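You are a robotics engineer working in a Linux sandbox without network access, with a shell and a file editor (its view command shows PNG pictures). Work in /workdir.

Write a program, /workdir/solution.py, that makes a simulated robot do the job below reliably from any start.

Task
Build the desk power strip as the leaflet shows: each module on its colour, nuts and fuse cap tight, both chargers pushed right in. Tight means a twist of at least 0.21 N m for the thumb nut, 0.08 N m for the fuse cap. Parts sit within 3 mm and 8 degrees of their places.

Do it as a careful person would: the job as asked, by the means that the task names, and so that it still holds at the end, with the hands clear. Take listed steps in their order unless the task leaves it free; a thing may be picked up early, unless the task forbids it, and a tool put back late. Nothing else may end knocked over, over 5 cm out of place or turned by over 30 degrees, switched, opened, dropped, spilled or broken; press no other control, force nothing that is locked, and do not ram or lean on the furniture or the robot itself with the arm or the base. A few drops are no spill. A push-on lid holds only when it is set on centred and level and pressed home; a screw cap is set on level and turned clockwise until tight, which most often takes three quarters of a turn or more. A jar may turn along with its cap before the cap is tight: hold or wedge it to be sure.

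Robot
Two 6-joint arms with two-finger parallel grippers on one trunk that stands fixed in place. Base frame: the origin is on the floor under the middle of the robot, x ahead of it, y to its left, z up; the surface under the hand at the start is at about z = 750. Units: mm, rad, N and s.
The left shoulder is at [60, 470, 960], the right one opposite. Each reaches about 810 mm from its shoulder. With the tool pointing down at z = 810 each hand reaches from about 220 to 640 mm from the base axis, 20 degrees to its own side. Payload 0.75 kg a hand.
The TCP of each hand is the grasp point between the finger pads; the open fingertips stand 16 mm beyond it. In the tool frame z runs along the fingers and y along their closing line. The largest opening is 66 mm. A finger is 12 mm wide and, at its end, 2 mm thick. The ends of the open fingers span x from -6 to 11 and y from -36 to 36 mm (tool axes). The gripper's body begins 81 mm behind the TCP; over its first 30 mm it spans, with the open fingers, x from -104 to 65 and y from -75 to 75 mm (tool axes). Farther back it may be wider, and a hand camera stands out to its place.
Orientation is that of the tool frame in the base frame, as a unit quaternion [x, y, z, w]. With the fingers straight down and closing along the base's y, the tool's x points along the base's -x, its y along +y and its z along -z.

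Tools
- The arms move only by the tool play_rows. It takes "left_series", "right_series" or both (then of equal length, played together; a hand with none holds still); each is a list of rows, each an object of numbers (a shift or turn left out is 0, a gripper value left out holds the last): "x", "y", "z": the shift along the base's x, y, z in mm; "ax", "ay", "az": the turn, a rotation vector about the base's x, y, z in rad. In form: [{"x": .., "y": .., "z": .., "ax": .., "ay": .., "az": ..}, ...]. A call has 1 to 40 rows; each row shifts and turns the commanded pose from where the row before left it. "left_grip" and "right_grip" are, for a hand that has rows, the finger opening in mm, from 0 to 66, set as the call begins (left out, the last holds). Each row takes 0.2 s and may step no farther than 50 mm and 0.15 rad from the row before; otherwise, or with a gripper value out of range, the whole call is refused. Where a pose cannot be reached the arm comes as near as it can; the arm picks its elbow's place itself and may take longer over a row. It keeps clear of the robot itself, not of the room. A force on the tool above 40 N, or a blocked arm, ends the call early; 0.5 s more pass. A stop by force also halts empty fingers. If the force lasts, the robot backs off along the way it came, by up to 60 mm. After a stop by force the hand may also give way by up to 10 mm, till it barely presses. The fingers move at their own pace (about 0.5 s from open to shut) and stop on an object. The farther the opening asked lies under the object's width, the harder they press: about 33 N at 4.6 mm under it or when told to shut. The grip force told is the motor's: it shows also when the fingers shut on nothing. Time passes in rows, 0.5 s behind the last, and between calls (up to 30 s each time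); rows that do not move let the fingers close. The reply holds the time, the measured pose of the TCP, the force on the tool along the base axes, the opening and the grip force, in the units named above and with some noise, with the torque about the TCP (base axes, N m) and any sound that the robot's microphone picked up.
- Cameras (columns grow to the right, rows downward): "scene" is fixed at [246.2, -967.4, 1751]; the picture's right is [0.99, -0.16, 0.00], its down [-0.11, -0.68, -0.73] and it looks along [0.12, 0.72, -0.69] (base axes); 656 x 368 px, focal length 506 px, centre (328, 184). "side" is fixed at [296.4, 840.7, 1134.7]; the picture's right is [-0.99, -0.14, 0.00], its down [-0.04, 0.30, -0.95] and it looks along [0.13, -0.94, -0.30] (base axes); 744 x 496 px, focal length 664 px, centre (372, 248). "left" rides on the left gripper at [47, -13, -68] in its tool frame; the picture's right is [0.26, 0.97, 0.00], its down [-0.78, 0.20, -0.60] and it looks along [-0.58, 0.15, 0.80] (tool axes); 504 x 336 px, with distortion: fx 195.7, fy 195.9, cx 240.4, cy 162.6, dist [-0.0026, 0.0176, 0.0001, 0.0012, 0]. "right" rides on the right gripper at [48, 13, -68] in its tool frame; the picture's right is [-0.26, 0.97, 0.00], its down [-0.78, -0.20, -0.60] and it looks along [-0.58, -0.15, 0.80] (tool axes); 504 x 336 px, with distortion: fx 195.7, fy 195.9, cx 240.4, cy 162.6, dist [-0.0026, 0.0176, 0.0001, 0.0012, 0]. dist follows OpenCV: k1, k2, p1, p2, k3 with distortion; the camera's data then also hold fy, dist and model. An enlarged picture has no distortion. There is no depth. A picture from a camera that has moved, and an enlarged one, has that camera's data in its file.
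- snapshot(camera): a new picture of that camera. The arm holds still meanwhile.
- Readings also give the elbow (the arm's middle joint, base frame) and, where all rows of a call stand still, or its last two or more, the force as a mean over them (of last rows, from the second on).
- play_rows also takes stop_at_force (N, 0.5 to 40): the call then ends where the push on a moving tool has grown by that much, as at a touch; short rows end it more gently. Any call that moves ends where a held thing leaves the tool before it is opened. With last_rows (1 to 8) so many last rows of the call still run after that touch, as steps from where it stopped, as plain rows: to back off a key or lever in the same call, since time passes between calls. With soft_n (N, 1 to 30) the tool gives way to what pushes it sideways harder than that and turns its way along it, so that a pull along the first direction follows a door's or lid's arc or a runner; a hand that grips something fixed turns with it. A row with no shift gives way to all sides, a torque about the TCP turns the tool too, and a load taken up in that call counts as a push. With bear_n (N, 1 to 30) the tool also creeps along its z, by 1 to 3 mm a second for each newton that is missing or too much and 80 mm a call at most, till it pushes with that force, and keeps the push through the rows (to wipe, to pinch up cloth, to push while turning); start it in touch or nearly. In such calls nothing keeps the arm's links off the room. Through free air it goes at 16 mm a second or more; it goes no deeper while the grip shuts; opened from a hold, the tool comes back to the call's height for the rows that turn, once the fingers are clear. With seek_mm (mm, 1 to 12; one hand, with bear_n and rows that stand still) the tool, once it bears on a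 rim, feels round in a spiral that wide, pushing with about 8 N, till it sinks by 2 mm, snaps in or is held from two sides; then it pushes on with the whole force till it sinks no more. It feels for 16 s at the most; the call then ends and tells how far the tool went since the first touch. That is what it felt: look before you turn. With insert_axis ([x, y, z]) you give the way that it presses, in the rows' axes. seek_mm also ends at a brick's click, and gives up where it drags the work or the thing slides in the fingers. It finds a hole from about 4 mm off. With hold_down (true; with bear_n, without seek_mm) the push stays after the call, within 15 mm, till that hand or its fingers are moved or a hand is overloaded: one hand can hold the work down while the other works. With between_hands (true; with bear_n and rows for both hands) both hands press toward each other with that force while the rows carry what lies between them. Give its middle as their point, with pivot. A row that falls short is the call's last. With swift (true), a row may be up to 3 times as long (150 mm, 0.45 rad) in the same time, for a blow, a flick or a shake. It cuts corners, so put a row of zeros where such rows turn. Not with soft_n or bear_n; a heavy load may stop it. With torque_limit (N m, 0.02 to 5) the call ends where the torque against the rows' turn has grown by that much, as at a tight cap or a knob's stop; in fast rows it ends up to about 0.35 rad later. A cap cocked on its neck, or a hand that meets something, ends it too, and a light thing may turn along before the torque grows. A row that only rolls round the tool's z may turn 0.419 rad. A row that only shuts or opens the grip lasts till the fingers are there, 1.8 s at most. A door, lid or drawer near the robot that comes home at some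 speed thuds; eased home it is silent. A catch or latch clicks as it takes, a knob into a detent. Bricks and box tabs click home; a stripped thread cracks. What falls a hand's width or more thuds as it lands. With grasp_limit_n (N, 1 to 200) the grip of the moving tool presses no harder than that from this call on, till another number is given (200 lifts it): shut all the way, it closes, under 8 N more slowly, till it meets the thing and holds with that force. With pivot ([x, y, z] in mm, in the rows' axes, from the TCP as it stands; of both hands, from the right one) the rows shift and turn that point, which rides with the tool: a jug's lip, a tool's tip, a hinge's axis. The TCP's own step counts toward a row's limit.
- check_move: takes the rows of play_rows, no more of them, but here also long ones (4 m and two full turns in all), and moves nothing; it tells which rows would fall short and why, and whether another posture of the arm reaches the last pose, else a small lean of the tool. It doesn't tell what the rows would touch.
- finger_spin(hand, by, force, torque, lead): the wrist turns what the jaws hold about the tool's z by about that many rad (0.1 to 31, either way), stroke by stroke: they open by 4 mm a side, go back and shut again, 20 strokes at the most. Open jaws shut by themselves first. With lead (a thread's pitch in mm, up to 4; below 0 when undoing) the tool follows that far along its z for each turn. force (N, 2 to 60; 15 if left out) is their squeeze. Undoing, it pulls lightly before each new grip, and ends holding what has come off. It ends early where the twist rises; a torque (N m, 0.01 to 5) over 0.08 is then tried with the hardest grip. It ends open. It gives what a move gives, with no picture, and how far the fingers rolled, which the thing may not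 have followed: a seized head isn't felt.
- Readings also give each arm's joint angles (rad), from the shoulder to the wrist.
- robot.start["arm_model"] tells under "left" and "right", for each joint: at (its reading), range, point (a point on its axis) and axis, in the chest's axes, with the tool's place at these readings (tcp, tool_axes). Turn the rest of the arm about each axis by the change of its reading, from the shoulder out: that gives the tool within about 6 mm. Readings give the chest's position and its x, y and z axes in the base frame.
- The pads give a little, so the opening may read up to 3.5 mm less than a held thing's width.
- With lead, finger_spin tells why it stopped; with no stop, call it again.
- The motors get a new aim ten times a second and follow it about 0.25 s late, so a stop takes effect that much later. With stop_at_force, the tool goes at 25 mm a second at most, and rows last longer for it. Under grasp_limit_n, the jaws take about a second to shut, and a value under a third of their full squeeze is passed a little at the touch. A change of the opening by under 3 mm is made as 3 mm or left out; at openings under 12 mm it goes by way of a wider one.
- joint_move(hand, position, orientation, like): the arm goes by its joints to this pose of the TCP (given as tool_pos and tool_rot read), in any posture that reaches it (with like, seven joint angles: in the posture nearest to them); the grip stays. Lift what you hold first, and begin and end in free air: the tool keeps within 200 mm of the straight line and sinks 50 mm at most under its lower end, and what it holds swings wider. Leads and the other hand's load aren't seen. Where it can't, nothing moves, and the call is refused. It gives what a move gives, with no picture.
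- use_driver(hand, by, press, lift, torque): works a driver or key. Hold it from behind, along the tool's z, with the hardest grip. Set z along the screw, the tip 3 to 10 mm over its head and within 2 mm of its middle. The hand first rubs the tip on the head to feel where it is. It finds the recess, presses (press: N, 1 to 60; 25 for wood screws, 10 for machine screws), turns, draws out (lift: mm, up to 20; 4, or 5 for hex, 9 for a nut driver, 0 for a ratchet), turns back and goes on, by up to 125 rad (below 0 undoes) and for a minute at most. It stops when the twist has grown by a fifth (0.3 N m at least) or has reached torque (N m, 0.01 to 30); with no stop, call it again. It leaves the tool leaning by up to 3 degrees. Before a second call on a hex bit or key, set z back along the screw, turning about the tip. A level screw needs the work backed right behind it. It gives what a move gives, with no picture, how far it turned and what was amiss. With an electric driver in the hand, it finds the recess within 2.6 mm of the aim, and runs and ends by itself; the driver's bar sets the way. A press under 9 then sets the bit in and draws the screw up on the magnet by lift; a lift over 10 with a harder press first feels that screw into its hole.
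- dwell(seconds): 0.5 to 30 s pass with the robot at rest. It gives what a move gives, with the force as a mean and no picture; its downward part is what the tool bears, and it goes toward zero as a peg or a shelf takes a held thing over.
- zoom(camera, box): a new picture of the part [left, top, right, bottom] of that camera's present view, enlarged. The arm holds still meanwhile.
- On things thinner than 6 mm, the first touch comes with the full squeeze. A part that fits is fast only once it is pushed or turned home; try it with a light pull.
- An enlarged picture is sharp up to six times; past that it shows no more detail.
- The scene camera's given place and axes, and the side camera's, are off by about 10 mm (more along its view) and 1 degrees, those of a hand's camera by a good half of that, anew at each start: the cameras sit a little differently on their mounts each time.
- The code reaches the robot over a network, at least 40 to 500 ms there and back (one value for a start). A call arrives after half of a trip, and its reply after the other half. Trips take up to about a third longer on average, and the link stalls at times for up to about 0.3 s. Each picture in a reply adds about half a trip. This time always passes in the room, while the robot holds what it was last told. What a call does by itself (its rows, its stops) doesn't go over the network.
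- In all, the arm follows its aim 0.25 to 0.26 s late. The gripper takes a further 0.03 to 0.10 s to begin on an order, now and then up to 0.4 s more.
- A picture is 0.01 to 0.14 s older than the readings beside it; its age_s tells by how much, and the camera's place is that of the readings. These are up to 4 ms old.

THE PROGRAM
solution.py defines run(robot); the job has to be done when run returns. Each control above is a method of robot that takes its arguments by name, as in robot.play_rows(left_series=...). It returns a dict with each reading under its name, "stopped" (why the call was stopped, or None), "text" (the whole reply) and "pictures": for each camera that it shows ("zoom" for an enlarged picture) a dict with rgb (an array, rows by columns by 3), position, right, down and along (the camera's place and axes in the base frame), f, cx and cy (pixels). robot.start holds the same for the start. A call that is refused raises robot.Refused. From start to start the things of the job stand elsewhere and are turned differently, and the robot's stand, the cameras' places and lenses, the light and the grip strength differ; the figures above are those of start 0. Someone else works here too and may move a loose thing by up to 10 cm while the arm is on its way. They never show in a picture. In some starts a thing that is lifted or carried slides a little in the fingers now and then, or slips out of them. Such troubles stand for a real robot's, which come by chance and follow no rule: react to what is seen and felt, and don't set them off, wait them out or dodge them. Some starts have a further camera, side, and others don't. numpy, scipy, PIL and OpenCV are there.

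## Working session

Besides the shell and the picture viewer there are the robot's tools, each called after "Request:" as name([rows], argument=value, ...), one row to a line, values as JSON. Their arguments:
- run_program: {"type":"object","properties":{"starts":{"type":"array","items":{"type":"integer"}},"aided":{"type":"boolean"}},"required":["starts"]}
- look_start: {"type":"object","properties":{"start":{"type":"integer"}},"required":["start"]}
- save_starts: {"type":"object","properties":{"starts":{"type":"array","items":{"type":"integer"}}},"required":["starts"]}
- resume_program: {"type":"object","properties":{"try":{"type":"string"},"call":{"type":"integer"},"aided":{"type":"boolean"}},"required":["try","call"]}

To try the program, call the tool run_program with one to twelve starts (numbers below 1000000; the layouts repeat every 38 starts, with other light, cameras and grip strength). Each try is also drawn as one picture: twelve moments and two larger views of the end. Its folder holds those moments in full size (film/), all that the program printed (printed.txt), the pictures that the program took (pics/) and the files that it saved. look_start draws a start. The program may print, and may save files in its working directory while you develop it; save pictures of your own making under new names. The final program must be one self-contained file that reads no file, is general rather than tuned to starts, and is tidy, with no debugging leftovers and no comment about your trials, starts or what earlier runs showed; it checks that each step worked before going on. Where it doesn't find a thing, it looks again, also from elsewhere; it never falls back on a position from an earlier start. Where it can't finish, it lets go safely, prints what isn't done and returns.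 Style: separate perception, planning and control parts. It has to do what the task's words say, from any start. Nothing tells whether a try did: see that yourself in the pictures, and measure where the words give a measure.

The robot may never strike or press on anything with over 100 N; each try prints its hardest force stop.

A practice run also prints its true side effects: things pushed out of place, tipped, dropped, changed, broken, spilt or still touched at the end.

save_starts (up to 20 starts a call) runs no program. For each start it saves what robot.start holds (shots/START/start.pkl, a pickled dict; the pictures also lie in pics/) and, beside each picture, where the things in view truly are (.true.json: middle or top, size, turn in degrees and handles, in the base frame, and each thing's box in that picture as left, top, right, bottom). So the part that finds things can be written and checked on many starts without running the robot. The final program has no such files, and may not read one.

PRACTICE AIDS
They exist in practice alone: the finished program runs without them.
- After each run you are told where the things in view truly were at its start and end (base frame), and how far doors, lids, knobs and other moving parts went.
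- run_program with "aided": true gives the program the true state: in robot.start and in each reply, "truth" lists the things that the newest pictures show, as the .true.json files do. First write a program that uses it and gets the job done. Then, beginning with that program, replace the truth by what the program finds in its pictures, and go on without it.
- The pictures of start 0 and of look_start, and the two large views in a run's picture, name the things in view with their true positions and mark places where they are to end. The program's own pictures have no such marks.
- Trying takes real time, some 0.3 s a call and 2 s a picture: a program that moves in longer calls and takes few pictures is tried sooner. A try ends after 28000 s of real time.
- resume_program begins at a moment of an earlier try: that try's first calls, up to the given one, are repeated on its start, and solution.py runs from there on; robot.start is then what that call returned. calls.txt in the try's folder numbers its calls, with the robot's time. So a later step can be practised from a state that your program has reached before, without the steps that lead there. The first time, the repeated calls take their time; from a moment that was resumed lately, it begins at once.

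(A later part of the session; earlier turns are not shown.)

Request:
run_program(starts=[153,154,155,157,160,164,165,168,169,170,171,172])

```text
start 153: the program ran to its end; ended at 2339 s after 1066 calls; force stops 0; side effects: none; picture: runs/036_start153/film.png
truly, at the start (base frame, mm): strip housing middle [543.0, 94.0, 788.0], turned -89.0 degrees; fuse module middle [514.0, 360.0, 780.0], turned -93.0 degrees; switch module middle [410.0, 64.0, 774.0], turned 75.0 degrees; socket module middle [630.0, 464.0, 773.0], turned -62.0 degrees; socket module middle [356.0, 140.0, 773.0], turned 40.0 degrees; charging module middle [599.0, 361.0, 773.0], turned -89.0 degrees; network module middle [489.0, 459.0, 773.0], turned 70.0 degrees; cover frame middle [638.0, 92.0, 762.0], turned -89.0 degrees; fuse middle [522.0, -180.0, 772.0], turned -89.0 degrees; thumb nut middle [437.0, 320.0, 764.0], turned -110.0 degrees; phone charger middle [607.0, -179.0, 785.0], turned -89.0 degrees; thumb nut middle [342.0, -76.0, 764.0], turned 135.0 degrees; phone charger middle [610.0, -302.0, 769.0], turned -95.0 degrees; fuse cap middle [512.0, -267.0, 769.0], turned 4.0 degrees; green parts board middle [508.0, 90.0, 761.0], turned -89.0 degrees
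truly, at the end (base frame, mm): strip housing middle [548.0, 93.0, 788.0], turned -89.0 degrees; fuse module middle [547.0, 230.0, 794.0], turned -90.0 degrees; switch module middle [548.0, 174.0, 788.0], turned 91.0 degrees; socket module middle [548.0, 118.0, 787.0], turned -89.0 degrees; socket module middle [549.0, 62.0, 787.0], turned -89.0 degrees; charging module middle [549.0, 6.0, 787.0], turned -89.0 degrees; network module middle [550.0, -50.0, 787.0], turned -89.0 degrees; cover frame middle [549.0, 91.0, 796.0], turned -89.0 degrees; fuse middle [547.0, 229.0, 820.0], turned 92.0 degrees; thumb nut middle [546.0, 285.0, 810.0], turned -176.0 degrees; phone charger middle [549.0, 62.0, 817.0], turned -89.0 degrees; thumb nut middle [550.0, -105.0, 810.0], turned 46.0 degrees; phone charger middle [549.0, 118.0, 818.0], turned -89.0 degrees; fuse cap middle [547.0, 230.0, 823.0], turned 66.0 degrees; cloth middle [621.0, -635.0, 752.0], its own corners [[491.0, -440.0, 751.0], [540.0, -454.0, 751.0], [845.0, -660.0, 751.0], [831.0, -578.0, 751.0]], 54% lying open
truly, parts that move: spray trigger turns from 0 (shut) to 19 (open) degrees: -0 at the start, -0 to -0 on the way, -0 at the end
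Trying again: the fuse module is not where it was.
Trying again: the hands find no way to take the socket module to its seat.
Trying again: the hands find no way to take the network module to its seat.
Trying again: the network module has left the left hand.
The power strip is built.

start 154: the program ran to its end; ended at 1738 s after 868 calls; force stops 0; side effects: none; picture: runs/036_start154/film.png
truly, at the start (base frame, mm): strip housing middle [449.0, -75.0, 788.0], turned -89.0 degrees; fuse module middle [437.0, 188.0, 780.0], turned -14.0 degrees; switch module middle [293.0, -126.0, 774.0], turned -163.0 degrees; socket module middle [482.0, 287.0, 773.0], turned -5.0 degrees; socket module middle [326.0, 70.0, 773.0], turned -81.0 degrees; charging module middle [561.0, 200.0, 773.0], turned -180.0 degrees; network module middle [420.0, 271.0, 773.0], turned -85.0 degrees; cover frame middle [544.0, -77.0, 762.0], turned -89.0 degrees; fuse middle [427.0, -349.0, 772.0], turned -89.0 degrees; thumb nut middle [386.0, 118.0, 764.0], turned -149.0 degrees; phone charger middle [465.0, -364.0, 769.0], turned -23.0 degrees; thumb nut middle [314.0, -203.0, 764.0], turned 175.0 degrees; phone charger middle [516.0, -465.0, 769.0], turned -86.0 degrees; fuse cap middle [428.0, -503.0, 763.0], turned -93.0 degrees; green parts board middle [414.0, -79.0, 761.0], turned -89.0 degrees
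truly, at the end (base frame, mm): strip housing middle [454.0, -73.0, 788.0], turned -89.0 degrees; fuse module middle [452.0, 63.0, 794.0], turned -89.0 degrees; switch module middle [453.0, 7.0, 788.0], turned 91.0 degrees; socket module middle [455.0, -105.0, 787.0], turned -89.0 degrees; socket module middle [454.0, -49.0, 787.0], turned -89.0 degrees; charging module middle [455.0, -161.0, 787.0], turned 91.0 degrees; network module middle [456.0, -217.0, 787.0], turned 91.0 degrees; cover frame middle [455.0, -76.0, 796.0], turned -89.0 degrees; thumb nut middle [451.0, 118.0, 810.0], turned 130.0 degrees; phone charger middle [469.0, -363.0, 769.0], turned -28.0 degrees; thumb nut middle [456.0, -272.0, 810.0], turned 113.0 degrees; phone charger middle [520.0, -464.0, 769.0], turned -85.0 degrees; fuse cap middle [452.0, 63.0, 826.0], turned 44.0 degrees; paper ball middle [530.0, 711.0, 766.0], turned -90.0 degrees; spray head middle [766.0, -386.0, 884.0], turned -71.0 degrees; spray trigger middle [776.0, -415.0, 960.0], turned to -0.0 degrees (shut 0.0, open 19.0)
truly, parts that move: spray trigger turns from 0 (shut) to 19 (open) degrees: -0 at the start, -0 to -0 on the way, -0 at the end
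Trying again: the cap is not to be seen on its thread.
Trying again: the cap is not to be seen on its thread.
Trying again: the cap is not to be seen on its thread.
Trying again: the cap is not to be seen on its thread.
Trying again: the cap is not to be seen on its thread.
Trying again: the cap is not to be seen on its thread.
Trying again: the cap is not to be seen on its thread.
Trying again: the cap is not to be seen on its thread.
Trying again: the cap is not to be seen on its thread.
Trying again: the cap is not to be seen on its thread.
Trying again: the cap is not to be seen on its thread.
Trying again: the cap is not to be seen on its thread.
Trying again: the cap is not to be seen on its thread.
Trying again: the cap is not to be seen on its thread.
Trying again: the cap is not to be seen on its thread.
Giving up: the cap could not be fitted.
Not done: charger, charger, cap.

start 155: the program ran to its end; ended at 1808 s after 782 calls; force stops 0; side effects: none; picture: runs/036_start155/film.png
truly, at the start (base frame, mm): strip housing middle [440.0, -56.0, 788.0], turned -90.0 degrees; fuse module middle [415.0, 210.0, 780.0], turned -94.0 degrees; switch module middle [293.0, -176.0, 774.0], turned 115.0 degrees; socket module middle [431.0, 302.0, 773.0], turned -9.0 degrees; socket module middle [278.0, 76.0, 773.0], turned 143.0 degrees; charging module middle [537.0, 252.0, 773.0], turned 140.0 degrees; network module middle [354.0, 348.0, 772.0], turned -172.0 degrees; cover frame middle [535.0, -60.0, 762.0], turned -90.0 degrees; fuse middle [415.0, -330.0, 772.0], turned -90.0 degrees; thumb nut middle [254.0, 142.0, 764.0], turned -46.0 degrees; phone charger middle [500.0, -330.0, 785.0], turned -90.0 degrees; thumb nut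 middle [228.0, -243.0, 762.0], turned -39.0 degrees; phone charger middle [462.0, -458.0, 769.0], turned -89.0 degrees; fuse cap middle [363.0, -394.0, 769.0], turned 54.0 degrees; green parts board middle [405.0, -60.0, 761.0], turned -90.0 degrees; leaflet middle [724.0, -35.0, 883.0], turned -96.0 degrees
truly, at the end (base frame, mm): strip housing middle [442.0, -55.0, 788.0], turned -89.0 degrees; fuse module middle [440.0, 81.0, 794.0], turned -89.0 degrees; switch module middle [441.0, 25.0, 788.0], turned -89.0 degrees; socket module middle [442.0, -30.0, 787.0], turned 91.0 degrees; socket module middle [443.0, -86.0, 787.0], turned 91.0 degrees; charging module middle [444.0, -142.0, 787.0], turned 91.0 degrees; network module middle [445.0, -198.0, 787.0], turned 91.0 degrees; cover frame middle [443.0, -58.0, 796.0], turned -89.0 degrees; fuse middle [440.0, 82.0, 820.0], turned -171.0 degrees; thumb nut middle [439.0, 136.0, 810.0], turned -93.0 degrees; phone charger middle [444.0, -86.0, 817.0], turned -89.0 degrees; thumb nut middle [446.0, -254.0, 810.0], turned -86.0 degrees; phone charger middle [443.0, -30.0, 817.0], turned -89.0 degrees; fuse cap middle [440.0, 81.0, 823.0], turned 43.0 degrees; paper ball middle [530.0, 761.0, 766.0], turned -90.0 degrees; cloth middle [521.0, -785.0, 752.0], its own corners [[391.0, -590.0, 751.0], [440.0, -604.0, 751.0], [745.0, -810.0, 751.0], [731.0, -728.0, 751.0]], 54% lying open
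truly, parts that move: spray trigger turns from 0 (shut) to 19 (open) degrees: -0 at the start, -0 to -0 on the way, -0 at the end
Trying again: the charging module has left the right hand.
The power strip is built.

start 157: the program ran to its end; ended at 1744 s after 829 calls; force stops 0; side effects: none; picture: runs/036_start157/film.png
truly, at the start (base frame, mm): strip housing middle [392.0, -76.0, 788.0], turned -90.0 degrees; fuse module middle [394.0, 197.0, 780.0], turned -169.0 degrees; switch module middle [256.0, -160.0, 774.0], turned -39.0 degrees; socket module middle [486.0, 295.0, 773.0], turned -123.0 degrees; socket module middle [328.0, -7.0, 773.0], turned 6.0 degrees; charging module middle [534.0, 227.0, 772.0], turned 82.0 degrees; network module middle [391.0, 279.0, 773.0], turned 88.0 degrees; cover frame middle [487.0, -80.0, 762.0], turned -90.0 degrees; fuse middle [366.0, -349.0, 772.0], turned -90.0 degrees; thumb nut middle [258.0, 102.0, 764.0], turned 151.0 degrees; phone charger middle [451.0, -350.0, 785.0], turned -90.0 degrees; thumb nut middle [252.0, -267.0, 764.0], turned -98.0 degrees; phone charger middle [523.0, -447.0, 769.0], turned -14.0 degrees; fuse cap middle [412.0, -473.0, 768.0], turned 141.0 degrees; green parts board middle [357.0, -79.0, 761.0], turned -90.0 degrees; leaflet middle [692.0, -54.0, 883.0], turned -99.0 degrees
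truly, at the end (base frame, mm): strip housing middle [397.0, -78.0, 788.0], turned -90.0 degrees; fuse module middle [398.0, 58.0, 794.0], turned 89.0 degrees; switch module middle [398.0, 2.0, 788.0], turned -90.0 degrees; socket module middle [397.0, -54.0, 787.0], turned 90.0 degrees; socket module middle [397.0, -109.0, 787.0], turned -90.0 degrees; charging module middle [396.0, -166.0, 787.0], turned -90.0 degrees; network module middle [396.0, -222.0, 787.0], turned -90.0 degrees; cover frame middle [398.0, -81.0, 796.0], turned -90.0 degrees; thumb nut middle [398.0, 113.0, 810.0], turned 119.0 degrees; phone charger middle [397.0, -109.0, 817.0], turned -90.0 degrees; thumb nut middle [395.0, -277.0, 810.0], turned 174.0 degrees; phone charger middle [398.0, -54.0, 818.0], turned -90.0 degrees; fuse cap middle [398.0, 58.0, 823.0], turned 153.0 degrees; spray head middle [716.0, -386.0, 884.0], turned -71.0 degrees; spray trigger middle [726.0, -415.0, 960.0], turned to -0.0 degrees (shut 0.0, open 19.0); spray bottle middle [714.0, -381.0, 850.0], turned -71.0 degrees
truly, parts that move: spray trigger turns from 0 (shut) to 19 (open) degrees: -0 at the start, -0 to -0 on the way, -0 at the end
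The power strip is built.

start 160: the program ran to its end; ended at 1923 s after 878 calls; force stops 0; side effects: none; picture: runs/036_start160/film.png
truly, at the start (base frame, mm): strip housing middle [492.0, 21.0, 788.0], turned -90.0 degrees; fuse module middle [442.0, 305.0, 780.0], turned 154.0 degrees; switch module middle [379.0, 8.0, 774.0], turned 3.0 degrees; socket module middle [605.0, 377.0, 773.0], turned 23.0 degrees; socket module middle [370.0, 141.0, 773.0], turned 148.0 degrees; charging module middle [594.0, 277.0, 773.0], turned -132.0 degrees; network module middle [404.0, 398.0, 773.0], turned 12.0 degrees; cover frame middle [587.0, 18.0, 762.0], turned -90.0 degrees; fuse middle [468.0, -252.0, 772.0], turned -90.0 degrees; thumb nut middle [315.0, 207.0, 764.0], turned 57.0 degrees; phone charger middle [553.0, -252.0, 785.0], turned -90.0 degrees; thumb nut middle [316.0, -107.0, 764.0], turned -154.0 degrees; phone charger middle [553.0, -327.0, 785.0], turned -90.0 degrees; fuse cap middle [440.0, -352.0, 769.0], turned 117.0 degrees; green parts board middle [457.0, 18.0, 761.0], turned -90.0 degrees
truly, at the end (base frame, mm): strip housing middle [497.0, 21.0, 788.0], turned -90.0 degrees; fuse module middle [497.0, 158.0, 794.0], turned 90.0 degrees; switch module middle [497.0, 101.0, 788.0], turned 90.0 degrees; socket module middle [497.0, -10.0, 787.0], turned -90.0 degrees; socket module middle [497.0, 46.0, 787.0], turned 90.0 degrees; charging module middle [497.0, -66.0, 787.0], turned 90.0 degrees; network module middle [497.0, -122.0, 787.0], turned -90.0 degrees; cover frame middle [498.0, 18.0, 796.0], turned -90.0 degrees; fuse middle [497.0, 157.0, 820.0], turned 82.0 degrees; thumb nut middle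 [497.0, 213.0, 810.0], turned 24.0 degrees; phone charger middle [497.0, -10.0, 817.0], turned -90.0 degrees; thumb nut middle [497.0, -177.0, 810.0], turned -80.0 degrees; phone charger middle [498.0, 46.0, 817.0], turned 90.0 degrees; fuse cap middle [497.0, 158.0, 823.0], turned 64.0 degrees; cloth middle [571.0, -685.0, 752.0], its own corners [[441.0, -490.0, 751.0], [490.0, -504.0, 751.0], [795.0, -710.0, 751.0], [781.0, -628.0, 751.0]], 54% lying open
truly, parts that move: spray trigger turns from 0 (shut) to 19 (open) degrees: -0 at the start, -0 to -0 on the way, -0 at the end
Trying again: the cover has left the right hand.
Trying again: the left hand was stopped on its way: stopped in row 1 (right hand): the held thing left the tool; the commanded pose is now the measured one.
While coming free: the nut has left the right hand.
The power strip is built.

start 164: the program ran to its end; ended at 1681 s after 807 calls; force stops 0; side effects: none; picture: runs/036_start164/film.png
truly, at the start (base frame, mm): strip housing middle [444.0, 45.0, 788.0], turned -91.0 degrees; fuse module middle [436.0, 318.0, 780.0], turned -45.0 degrees; switch module middle [256.0, -2.0, 774.0], turned -40.0 degrees; socket module middle [493.0, 408.0, 773.0], turned 141.0 degrees; socket module middle [248.0, 130.0, 773.0], turned 123.0 degrees; charging module middle [526.0, 305.0, 773.0], turned 43.0 degrees; network module middle [419.0, 448.0, 772.0], turned -20.0 degrees; cover frame middle [538.0, 39.0, 762.0], turned -91.0 degrees; fuse middle [412.0, -228.0, 772.0], turned -91.0 degrees; thumb nut middle [263.0, 203.0, 764.0], turned 119.0 degrees; phone charger middle [497.0, -230.0, 785.0], turned -91.0 degrees; thumb nut middle [384.0, -24.0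, 764.0], turned -91.0 degrees; phone charger middle [495.0, -305.0, 785.0], turned -91.0 degrees; fuse cap middle [409.0, -320.0, 769.0], turned 129.0 degrees; green parts board middle [408.0, 42.0, 761.0], turned -91.0 degrees; leaflet middle [744.0, 99.0, 883.0], turned -88.0 degrees
truly, at the end (base frame, mm): strip housing middle [440.0, 48.0, 788.0], turned -89.0 degrees; fuse module middle [437.0, 185.0, 794.0], turned -89.0 degrees; switch module middle [438.0, 129.0, 788.0], turned -89.0 degrees; socket module middle [439.0, 73.0, 787.0], turned 91.0 degrees; socket module middle [441.0, 17.0, 787.0], turned -89.0 degrees; charging module middle [442.0, -40.0, 787.0], turned 91.0 degrees; network module middle [443.0, -95.0, 787.0], turned -89.0 degrees; cover frame middle [440.0, 44.0, 796.0], turned -89.0 degrees; fuse middle [436.0, 185.0, 820.0], turned 98.0 degrees; thumb nut middle [435.0, 240.0, 810.0], turned 77.0 degrees; phone charger middle [441.0, 17.0, 817.0], turned 91.0 degrees; thumb nut middle [444.0, -150.0, 810.0], turned -89.0 degrees; phone charger middle [440.0, 73.0, 817.0], turned 91.0 degrees; fuse cap middle [437.0, 185.0, 823.0], turned 147.0 degrees; cloth middle [521.0, -686.0, 752.0], its own corners [[390.0, -490.0, 751.0], [440.0, -504.0, 751.0], [744.0, -711.0, 751.0], [731.0, -628.0, 751.0]], 54% lying open
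truly, parts that move: spray trigger turns from 0 (shut) to 19 (open) degrees: -0 at the start, -0 to -0 on the way, -0 at the end
Trying again: the fingers missed the nut.
The power strip is built.

start 165: the program ran to its end; ended at 2003 s after 982 calls; force stops 0; side effects: none; picture: runs/036_start165/film.png
truly, at the start (base frame, mm): strip housing middle [545.0, 43.0, 788.0], turned -90.0 degrees; fuse module middle [496.0, 370.0, 780.0], turned -79.0 degrees; switch module middle [352.0, -15.0, 774.0], turned -93.0 degrees; socket module middle [669.0, 388.0, 773.0], turned 49.0 degrees; socket module middle [397.0, 132.0, 773.0], turned 4.0 degrees; charging module middle [605.0, 309.0, 773.0], turned -90.0 degrees; network module middle [558.0, 445.0, 772.0], turned -66.0 degrees; cover frame middle [640.0, 39.0, 762.0], turned -90.0 degrees; fuse middle [521.0, -231.0, 772.0], turned -90.0 degrees; thumb nut middle [409.0, 277.0, 764.0], turned -38.0 degrees; phone charger middle [606.0, -231.0, 785.0], turned -90.0 degrees; thumb nut middle [397.0, -114.0, 764.0], turned -7.0 degrees; phone charger middle [563.0, -377.0, 766.0], turned -90.0 degrees; fuse cap middle [499.0, -318.0, 769.0], turned 110.0 degrees; green parts board middle [510.0, 39.0, 761.0], turned -90.0 degrees
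truly, at the end (base frame, mm): strip housing middle [549.0, 44.0, 788.0], turned -90.0 degrees; fuse module middle [549.0, 180.0, 794.0], turned -90.0 degrees; switch module middle [549.0, 124.0, 788.0], turned -90.0 degrees; socket module middle [549.0, 12.0, 787.0], turned 90.0 degrees; socket module middle [549.0, 68.0, 787.0], turned -90.0 degrees; charging module middle [549.0, -44.0, 787.0], turned 90.0 degrees; network module middle [549.0, -100.0, 787.0], turned 90.0 degrees; cover frame middle [550.0, 39.0, 796.0], turned -90.0 degrees; fuse middle [549.0, 180.0, 820.0], turned 69.0 degrees; thumb nut middle [549.0, 235.0, 810.0], turned -85.0 degrees; phone charger middle [550.0, 12.0, 817.0], turned -90.0 degrees; thumb nut middle [549.0, -155.0, 810.0], turned -78.0 degrees; phone charger middle [550.0, 68.0, 818.0], turned 90.0 degrees; fuse cap middle [549.0, 180.0, 823.0], turned -12.0 degrees; cloth middle [621.0, -685.0, 752.0], its own corners [[491.0, -490.0, 751.0], [540.0, -504.0, 751.0], [845.0, -710.0, 751.0], [831.0, -628.0, 751.0]], 54% lying open
truly, parts that move: spray trigger turns from 0 (shut) to 19 (open) degrees: -0 at the start, -0 to -0 on the way, -0 at the end
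Trying again: the fuse module is not where it was.
Trying again: the socket module has left the left hand.
Trying again: the cover has left the left hand.
Trying again: the charger does not go into its seat.
Trying again: the charger does not go into its seat.
The power strip is built.

start 168: the program ran to its end; ended at 2646 s after 1123 calls; force stops 0; side effects: none; picture: runs/036_start168/film.png
truly, at the start (base frame, mm): strip housing middle [579.0, 105.0, 788.0], turned -90.0 degrees; fuse module middle [486.0, 430.0, 780.0], turned -164.0 degrees; switch module middle [419.0, 8.0, 774.0], turned 70.0 degrees; socket module middle [620.0, 463.0, 773.0], turned 48.0 degrees; socket module middle [421.0, 142.0, 773.0], turned -50.0 degrees; charging module middle [636.0, 372.0, 773.0], turned -90.0 degrees; network module middle [551.0, 452.0, 773.0], turned -86.0 degrees; cover frame middle [674.0, 103.0, 762.0], turned -90.0 degrees; fuse middle [556.0, -168.0, 772.0], turned -90.0 degrees; thumb nut middle [428.0, 349.0, 764.0], turned -124.0 degrees; phone charger middle [643.0, -203.0, 777.0], turned 90.0 degrees; thumb nut middle [393.0, -82.0, 764.0], turned 98.0 degrees; phone charger middle [642.0, -244.0, 785.0], turned -90.0 degrees; fuse cap middle [546.0, -276.0, 769.0], turned -168.0 degrees; green parts board middle [544.0, 102.0, 761.0], turned -90.0 degrees
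truly, at the end (base frame, mm): strip housing middle [583.0, 106.0, 788.0], turned -89.0 degrees; fuse module middle [582.0, 242.0, 794.0], turned 90.0 degrees; switch module middle [583.0, 186.0, 788.0], turned 90.0 degrees; socket module middle [584.0, 74.0, 787.0], turned 91.0 degrees; socket module middle [583.0, 130.0, 787.0], turned 91.0 degrees; charging module middle [584.0, 19.0, 787.0], turned 91.0 degrees; network module middle [585.0, -38.0, 787.0], turned 91.0 degrees; cover frame middle [584.0, 102.0, 796.0], turned -89.0 degrees; fuse middle [581.0, 242.0, 820.0], turned 82.0 degrees; thumb nut middle [585.0, -93.0, 810.0], turned 121.0 degrees; phone charger middle [583.0, 130.0, 817.0], turned -89.0 degrees; thumb nut middle [581.0, 297.0, 810.0], turned 98.0 degrees; phone charger middle [584.0, 74.0, 817.0], turned 91.0 degrees; fuse cap middle [582.0, 242.0, 823.0], turned 141.0 degrees; cloth middle [671.0, -636.0, 752.0], its own corners [[540.0, -440.0, 751.0], [590.0, -454.0, 751.0], [894.0, -661.0, 751.0], [881.0, -578.0, 751.0]], 54% lying open
truly, parts that move: spray trigger turns from 0 (shut) to 19 (open) degrees: -0 at the start, -0 to -0 on the way, -0 at the end
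Trying again: the cap is not where it was.
The power strip is built.

start 169: the program ran to its end; ended at 1730 s after 763 calls; force stops 0; side effects: none; picture: runs/036_start169/film.png
truly, at the start (base frame, mm): strip housing middle [428.0, -42.0, 788.0], turned -89.0 degrees; fuse module middle [399.0, 224.0, 780.0], turned -93.0 degrees; switch module middle [268.0, -165.0, 774.0], turned 35.0 degrees; socket module middle [530.0, 336.0, 773.0], turned 132.0 degrees; socket module middle [254.0, 87.0, 773.0], turned -176.0 degrees; charging module middle [484.0, 225.0, 773.0], turned -89.0 degrees; network module middle [342.0, 314.0, 773.0], turned 133.0 degrees; cover frame middle [523.0, -45.0, 762.0], turned -89.0 degrees; fuse middle [406.0, -316.0, 772.0], turned -89.0 degrees; thumb nut middle [264.0, 182.0, 764.0], turned -25.0 degrees; phone charger middle [491.0, -313.0, 786.0], turned -89.0 degrees; thumb nut middle [325.0, -232.0, 764.0], turned -89.0 degrees; phone charger middle [497.0, -353.0, 777.0], turned 92.0 degrees; fuse cap middle [410.0, -440.0, 769.0], turned -41.0 degrees; green parts board middle [393.0, -46.0, 761.0], turned -89.0 degrees; leaflet middle [717.0, 9.0, 883.0], turned -88.0 degrees
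truly, at the end (base frame, mm): strip housing middle [432.0, -42.0, 788.0], turned -89.0 degrees; fuse module middle [430.0, 95.0, 794.0], turned -89.0 degrees; switch module middle [431.0, 39.0, 788.0], turned -89.0 degrees; socket module middle [432.0, -17.0, 787.0], turned 91.0 degrees; socket module middle [433.0, -73.0, 787.0], turned 91.0 degrees; charging module middle [434.0, -129.0, 787.0], turned 91.0 degrees; network module middle [435.0, -185.0, 787.0], turned 91.0 degrees; cover frame middle [433.0, -46.0, 796.0], turned -89.0 degrees; fuse middle [430.0, 95.0, 820.0], turned 130.0 degrees; thumb nut middle [429.0, 150.0, 810.0], turned -120.0 degrees; phone charger middle [434.0, -73.0, 818.0], turned -89.0 degrees; thumb nut middle [436.0, -240.0, 810.0], turned -160.0 degrees; phone charger middle [433.0, -17.0, 818.0], turned 91.0 degrees; fuse cap middle [430.0, 95.0, 823.0], turned 152.0 degrees; paper ball middle [530.0, 761.0, 766.0], turned -90.0 degrees; cloth middle [521.0, -786.0, 752.0], its own corners [[390.0, -590.0, 751.0], [440.0, -604.0, 751.0], [744.0, -811.0, 751.0], [731.0, -728.0, 751.0]], 54% lying open
truly, parts that move: spray trigger turns from 0 (shut) to 19 (open) degrees: -0 at the start, -0 to -0 on the way, -0 at the end
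The power strip is built.

start 170: the program ran to its end; ended at 1643 s after 795 calls; force stops 0; side effects: none; picture: runs/036_start170/film.png
truly, at the start (base frame, mm): strip housing middle [482.0, -106.0, 788.0], turned -90.0 degrees; fuse module middle [455.0, 161.0, 780.0], turned -94.0 degrees; switch module middle [403.0, -145.0, 774.0], turned 7.0 degrees; socket module middle [546.0, 268.0, 773.0], turned 158.0 degrees; socket module middle [344.0, -55.0, 773.0], turned 180.0 degrees; charging module middle [532.0, 174.0, 773.0], turned 107.0 degrees; network module middle [454.0, 241.0, 773.0], turned -86.0 degrees; cover frame middle [577.0, -108.0, 762.0], turned -90.0 degrees; fuse middle [459.0, -379.0, 772.0], turned -90.0 degrees; thumb nut middle [348.0, 80.0, 764.0], turned -49.0 degrees; phone charger middle [544.0, -379.0, 785.0], turned -90.0 degrees; thumb nut middle [353.0, -285.0, 764.0], turned -172.0 degrees; phone charger middle [544.0, -454.0, 785.0], turned -90.0 degrees; fuse cap middle [436.0, -441.0, 769.0], turned -148.0 degrees; green parts board middle [447.0, -109.0, 761.0], turned -90.0 degrees; leaflet middle [793.0, -44.0, 883.0], turned -95.0 degrees
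truly, at the end (base frame, mm): strip housing middle [485.0, -106.0, 788.0], turned -90.0 degrees; fuse module middle [484.0, 30.0, 794.0], turned 90.0 degrees; switch module middle [485.0, -25.0, 788.0], turned -90.0 degrees; socket module middle [485.0, -81.0, 787.0], turned 90.0 degrees; socket module middle [485.0, -137.0, 787.0], turned 90.0 degrees; charging module middle [485.0, -194.0, 787.0], turned 90.0 degrees; network module middle [486.0, -249.0, 787.0], turned -90.0 degrees; cover frame middle [486.0, -109.0, 796.0], turned -90.0 degrees; fuse middle [484.0, 31.0, 820.0], turned 136.0 degrees; thumb nut middle [484.0, 85.0, 810.0], turned -86.0 degrees; phone charger middle [486.0, -137.0, 817.0], turned -90.0 degrees; thumb nut middle [485.0, -305.0, 810.0], turned 93.0 degrees; phone charger middle [486.0, -81.0, 817.0], turned -90.0 degrees; fuse cap middle [484.0, 30.0, 823.0], turned 65.0 degrees; paper ball middle [580.0, 711.0, 766.0], turned -90.0 degrees
truly, parts that move: spray trigger turns from 0 (shut) to 19 (open) degrees: -0 at the start, -0 to -0 on the way, -0 at the end
The power strip is built.

start 171: the program ran to its end; ended at 1870 s after 780 calls; force stops 0; side effects: none; picture: runs/036_start171/film.png
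truly, at the start (base frame, mm): strip housing middle [488.0, 8.0, 788.0], turned -90.0 degrees; fuse module middle [406.0, 270.0, 780.0], turned -39.0 degrees; switch module middle [324.0, -110.0, 774.0], turned 44.0 degrees; socket module middle [620.0, 345.0, 773.0], turned 103.0 degrees; socket module middle [337.0, 62.0, 773.0], turned -103.0 degrees; charging module middle [566.0, 276.0, 773.0], turned -165.0 degrees; network module middle [431.0, 361.0, 773.0], turned -78.0 degrees; cover frame middle [583.0, 4.0, 762.0], turned -90.0 degrees; fuse middle [462.0, -266.0, 772.0], turned -90.0 degrees; thumb nut middle [306.0, 216.0, 764.0], turned 8.0 degrees; phone charger middle [547.0, -265.0, 785.0], turned -89.0 degrees; thumb nut middle [308.0, -178.0, 764.0], turned -10.0 degrees; phone charger middle [558.0, -303.0, 780.0], turned -89.0 degrees; fuse cap middle [424.0, -446.0, 763.0], turned 121.0 degrees; green parts board middle [453.0, 4.0, 761.0], turned -90.0 degrees
truly, at the end (base frame, mm): strip housing middle [492.0, 9.0, 788.0], turned -90.0 degrees; fuse module middle [493.0, 146.0, 794.0], turned -91.0 degrees; switch module middle [493.0, 89.0, 788.0], turned 90.0 degrees; socket module middle [492.0, -22.0, 787.0], turned 90.0 degrees; socket module middle [493.0, 34.0, 787.0], turned 90.0 degrees; charging module middle [492.0, -79.0, 787.0], turned 90.0 degrees; network module middle [491.0, -134.0, 787.0], turned -90.0 degrees; cover frame middle [493.0, 5.0, 796.0], turned -90.0 degrees; fuse middle [493.0, 145.0, 820.0], turned -2.0 degrees; thumb nut middle [494.0, 201.0, 810.0], turned -5.0 degrees; phone charger middle [492.0, -22.0, 817.0], turned -90.0 degrees; thumb nut middle [491.0, -189.0, 810.0], turned -89.0 degrees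; phone charger middle [493.0, 34.0, 817.0], turned -90.0 degrees; fuse cap middle [493.0, 146.0, 823.0], turned 171.0 degrees; cloth middle [571.0, -735.0, 752.0], its own corners [[441.0, -540.0, 751.0], [490.0, -554.0, 751.0], [795.0, -760.0, 751.0], [781.0, -678.0, 751.0]], 54% lying open
truly, parts that move: spray trigger turns from 0 (shut) to 19 (open) degrees: -0 at the start, -0 to -0 on the way, -0 at the end
The power strip is built.

start 172: the program ran to its end; ended at 1715 s after 839 calls; force stops 0; side effects: none; picture: runs/036_start172/film.png
truly, at the start (base frame, mm): strip housing middle [495.0, 41.0, 788.0], turned -90.0 degrees; fuse module middle [448.0, 296.0, 780.0], turned -3.0 degrees; switch module middle [287.0, -53.0, 774.0], turned 154.0 degrees; socket module middle [592.0, 422.0, 773.0], turned -20.0 degrees; socket module middle [419.0, 118.0, 773.0], turned 82.0 degrees; charging module middle [553.0, 308.0, 773.0], turned -90.0 degrees; network module middle [502.0, 443.0, 772.0], turned 101.0 degrees; cover frame middle [590.0, 38.0, 762.0], turned -90.0 degrees; fuse middle [472.0, -233.0, 772.0], turned -90.0 degrees; thumb nut middle [304.0, 219.0, 764.0], turned 52.0 degrees; phone charger middle [506.0, -207.0, 769.0], turned 33.0 degrees; thumb nut middle [349.0, -118.0, 764.0], turned 118.0 degrees; phone charger middle [529.0, -271.0, 769.0], turned 10.0 degrees; fuse cap middle [430.0, -436.0, 763.0], turned -111.0 degrees; green parts board middle [460.0, 37.0, 761.0], turned -90.0 degrees
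truly, at the end (base frame, mm): strip housing middle [501.0, 42.0, 788.0], turned -89.0 degrees; fuse module middle [500.0, 178.0, 794.0], turned -90.0 degrees; switch module middle [500.0, 122.0, 788.0], turned -89.0 degrees; socket module middle [502.0, 10.0, 787.0], turned -89.0 degrees; socket module middle [501.0, 66.0, 787.0], turned 91.0 degrees; charging module middle [502.0, -45.0, 787.0], turned -89.0 degrees; network module middle [503.0, -102.0, 787.0], turned -89.0 degrees; cover frame middle [502.0, 38.0, 796.0], turned -90.0 degrees; fuse middle [501.0, 178.0, 820.0], turned 72.0 degrees; thumb nut middle [499.0, 233.0, 810.0], turned 20.0 degrees; phone charger middle [502.0, 66.0, 817.0], turned -89.0 degrees; thumb nut middle [503.0, -157.0, 810.0], turned 20.0 degrees; phone charger middle [502.0, 10.0, 817.0], turned -89.0 degrees; fuse cap middle [500.0, 178.0, 823.0], turned 78.0 degrees; cloth middle [571.0, -686.0, 752.0], its own corners [[440.0, -490.0, 751.0], [490.0, -504.0, 751.0], [794.0, -711.0, 751.0], [781.0, -628.0, 751.0]], 54% lying open
truly, parts that move: spray trigger turns from 0 (shut) to 19 (open) degrees: -0 at the start, -0 to -0 on the way, -0 at the end
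The power strip is built.
```

```bash
cd /workdir; ls runs/036_start154; ls runs/036_start154/pics | grep -v json | tail -50 | tr '\n' ' '; tail -60 runs/036_start154/calls.txt | awk '{printf "%s:%s ", $1,$4}'
```

```text
calls.txt
film
film.png
pics
printed.txt
solution.py
627_zoom.png 629_zoom.png 631_zoom.png 633_zoom.png 636_zoom.png 638_zoom.png 645_zoom.png 648_zoom.png 650_zoom.png 652_zoom.png 654_zoom.png 662_zoom.png 666_zoom.png 667_zoom.png 669_zoom.png 670_zoom.png 672_zoom.png 673_zoom.png 678_zoom.png 679_zoom.png 683_zoom.png 693_zoom.png 700_zoom.png 709_zoom.png 716_zoom.png 726_zoom.png 733_zoom.png 742_zoom.png 749_zoom.png 759_zoom.png 766_zoom.png 775_zoom.png 782_zoom.png 792_zoom.png 799_zoom.png 808_zoom.png 815_zoom.png 824_zoom.png 832_zoom.png 841_zoom.png 848_zoom.png 857_zoom.png 864_zoom.png 874_zoom.png 881_zoom.png 890_zoom.png 897_zoom.png 906_zoom.png 913_zoom.png 923_zoom.png 809:play_rows 810:play_rows 811:play_rows 812:play_rows 813:zoom 814:play_rows 815:play_rows 816:play_rows 817:play_rows 818:play_rows 819:play_rows 820:zoom 821:play_rows 822:play_rows 823:play_rows 824:play_rows 825:play_rows 826:play_rows 827:play_rows 828:play_rows 829:zoom 830:play_rows 831:play_rows 832:play_rows 833:play_rows 834:play_rows 835:play_rows 836:zoom 837:play_rows 838:play_rows 839:play_rows 840:play_rows 841:play_rows 842:play_rows 843:play_rows 844:play_rows 845:zoom 846:play_rows 847:play_rows 848:play_rows 849:play_rows 850:play_rows 851:play_rows 852:zoom 853:play_rows 854:play_rows 855:play_rows 856:play_rows 857:play_rows 858:play_rows 859:play_rows 860:play_rows 861:zoom 862:play_rows 863:play_rows 864:play_rows 865:play_rows 866:play_rows 867:play_rows 868:play_rows 
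```

View /workdir/runs/036_start154/film.png

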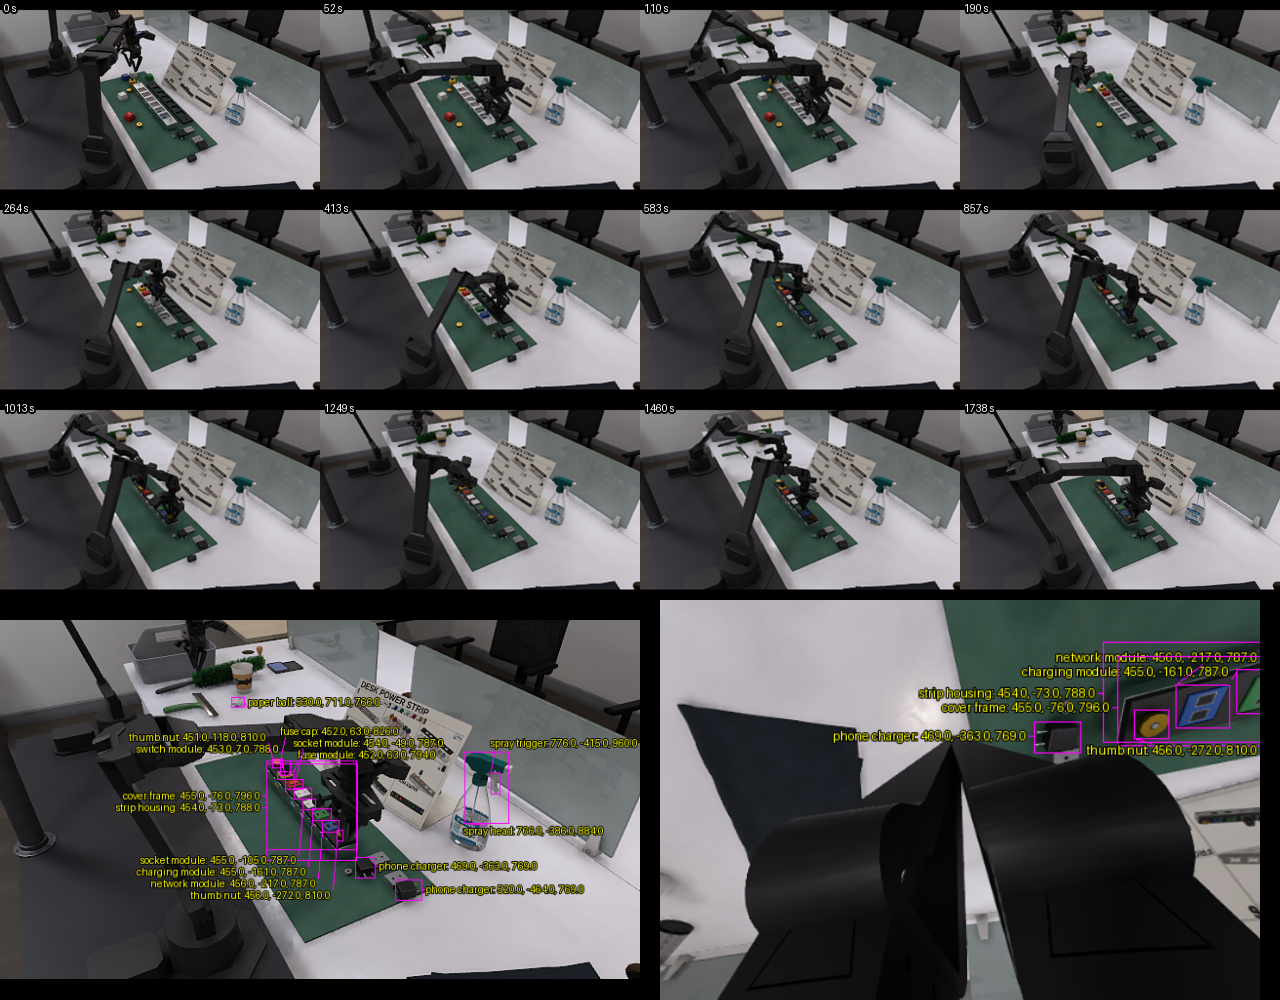

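```bash
cd /workdir; cat dev/mont.py; python3 - <<'EOF'
import cv2,numpy as np
d='/workdir/runs/036_start154/pics/'
ns=[666,667,669,670,672,673,678,679,683,693,700,709]
ims=[]
for n in ns:
    im=cv2.imread(d+f'{n}_zoom.png'); im=cv2.resize(im,(504,336)); im=(255*(im/255.)**0.6).astype(np.uint8)
    cv2.putText(im,str(n),(5,20),0,0.7,(0,255,255),2); ims.append(im)
cv2.imwrite('/tmp/m.png',np.vstack([np.hstack(ims[k:k+3]) for k in range(0,12,3)]))
EOF
cat runs/036_start154/pics/693_zoom.json; ls runs/036_start154/pics | wc -l
```

```text
import sys,cv2,numpy as np
def mont(files,out,cols=2,scale=1.0,label=True):
    ims=[cv2.imread(f) if isinstance(f,str) else f for f in files]
    H=max(i.shape[0] for i in ims); W=max(i.shape[1] for i in ims)
    o=[]
    for f,i in zip(files,ims):
        c=np.zeros((H,W,3),np.uint8); c[:i.shape[0],:i.shape[1]]=i
        if scale!=1: c=cv2.resize(c,None,fx=scale,fy=scale,interpolation=cv2.INTER_CUBIC if scale>1 else cv2.INTER_AREA)
        if label and isinstance(f,str): cv2.putText(c,f.split('/')[-1][:-4],(3,12),0,0.45,(0,255,255),1)
        o.append(c)
    while len(o)%cols: o.append(o[0]*0)
    cv2.imwrite(out,np.vstack([np.hstack(o[r*cols:(r+1)*cols]) for r in range(len(o)//cols)]))
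if __name__=='__main__':
    mont(sys.argv[4:],sys.argv[1],int(sys.argv[2]),float(sys.argv[3]))
{"position": [480.9, 28.7, 963.2], "right": [-0.7981, -0.6008, 0.0456], "down": [-0.4615, 0.6581, 0.5949], "along": [-0.3874, 0.4538, -0.8025], "f": 486.8, "cx": 254.6, "cy": 362.8, "age_s": 0.03}382
```

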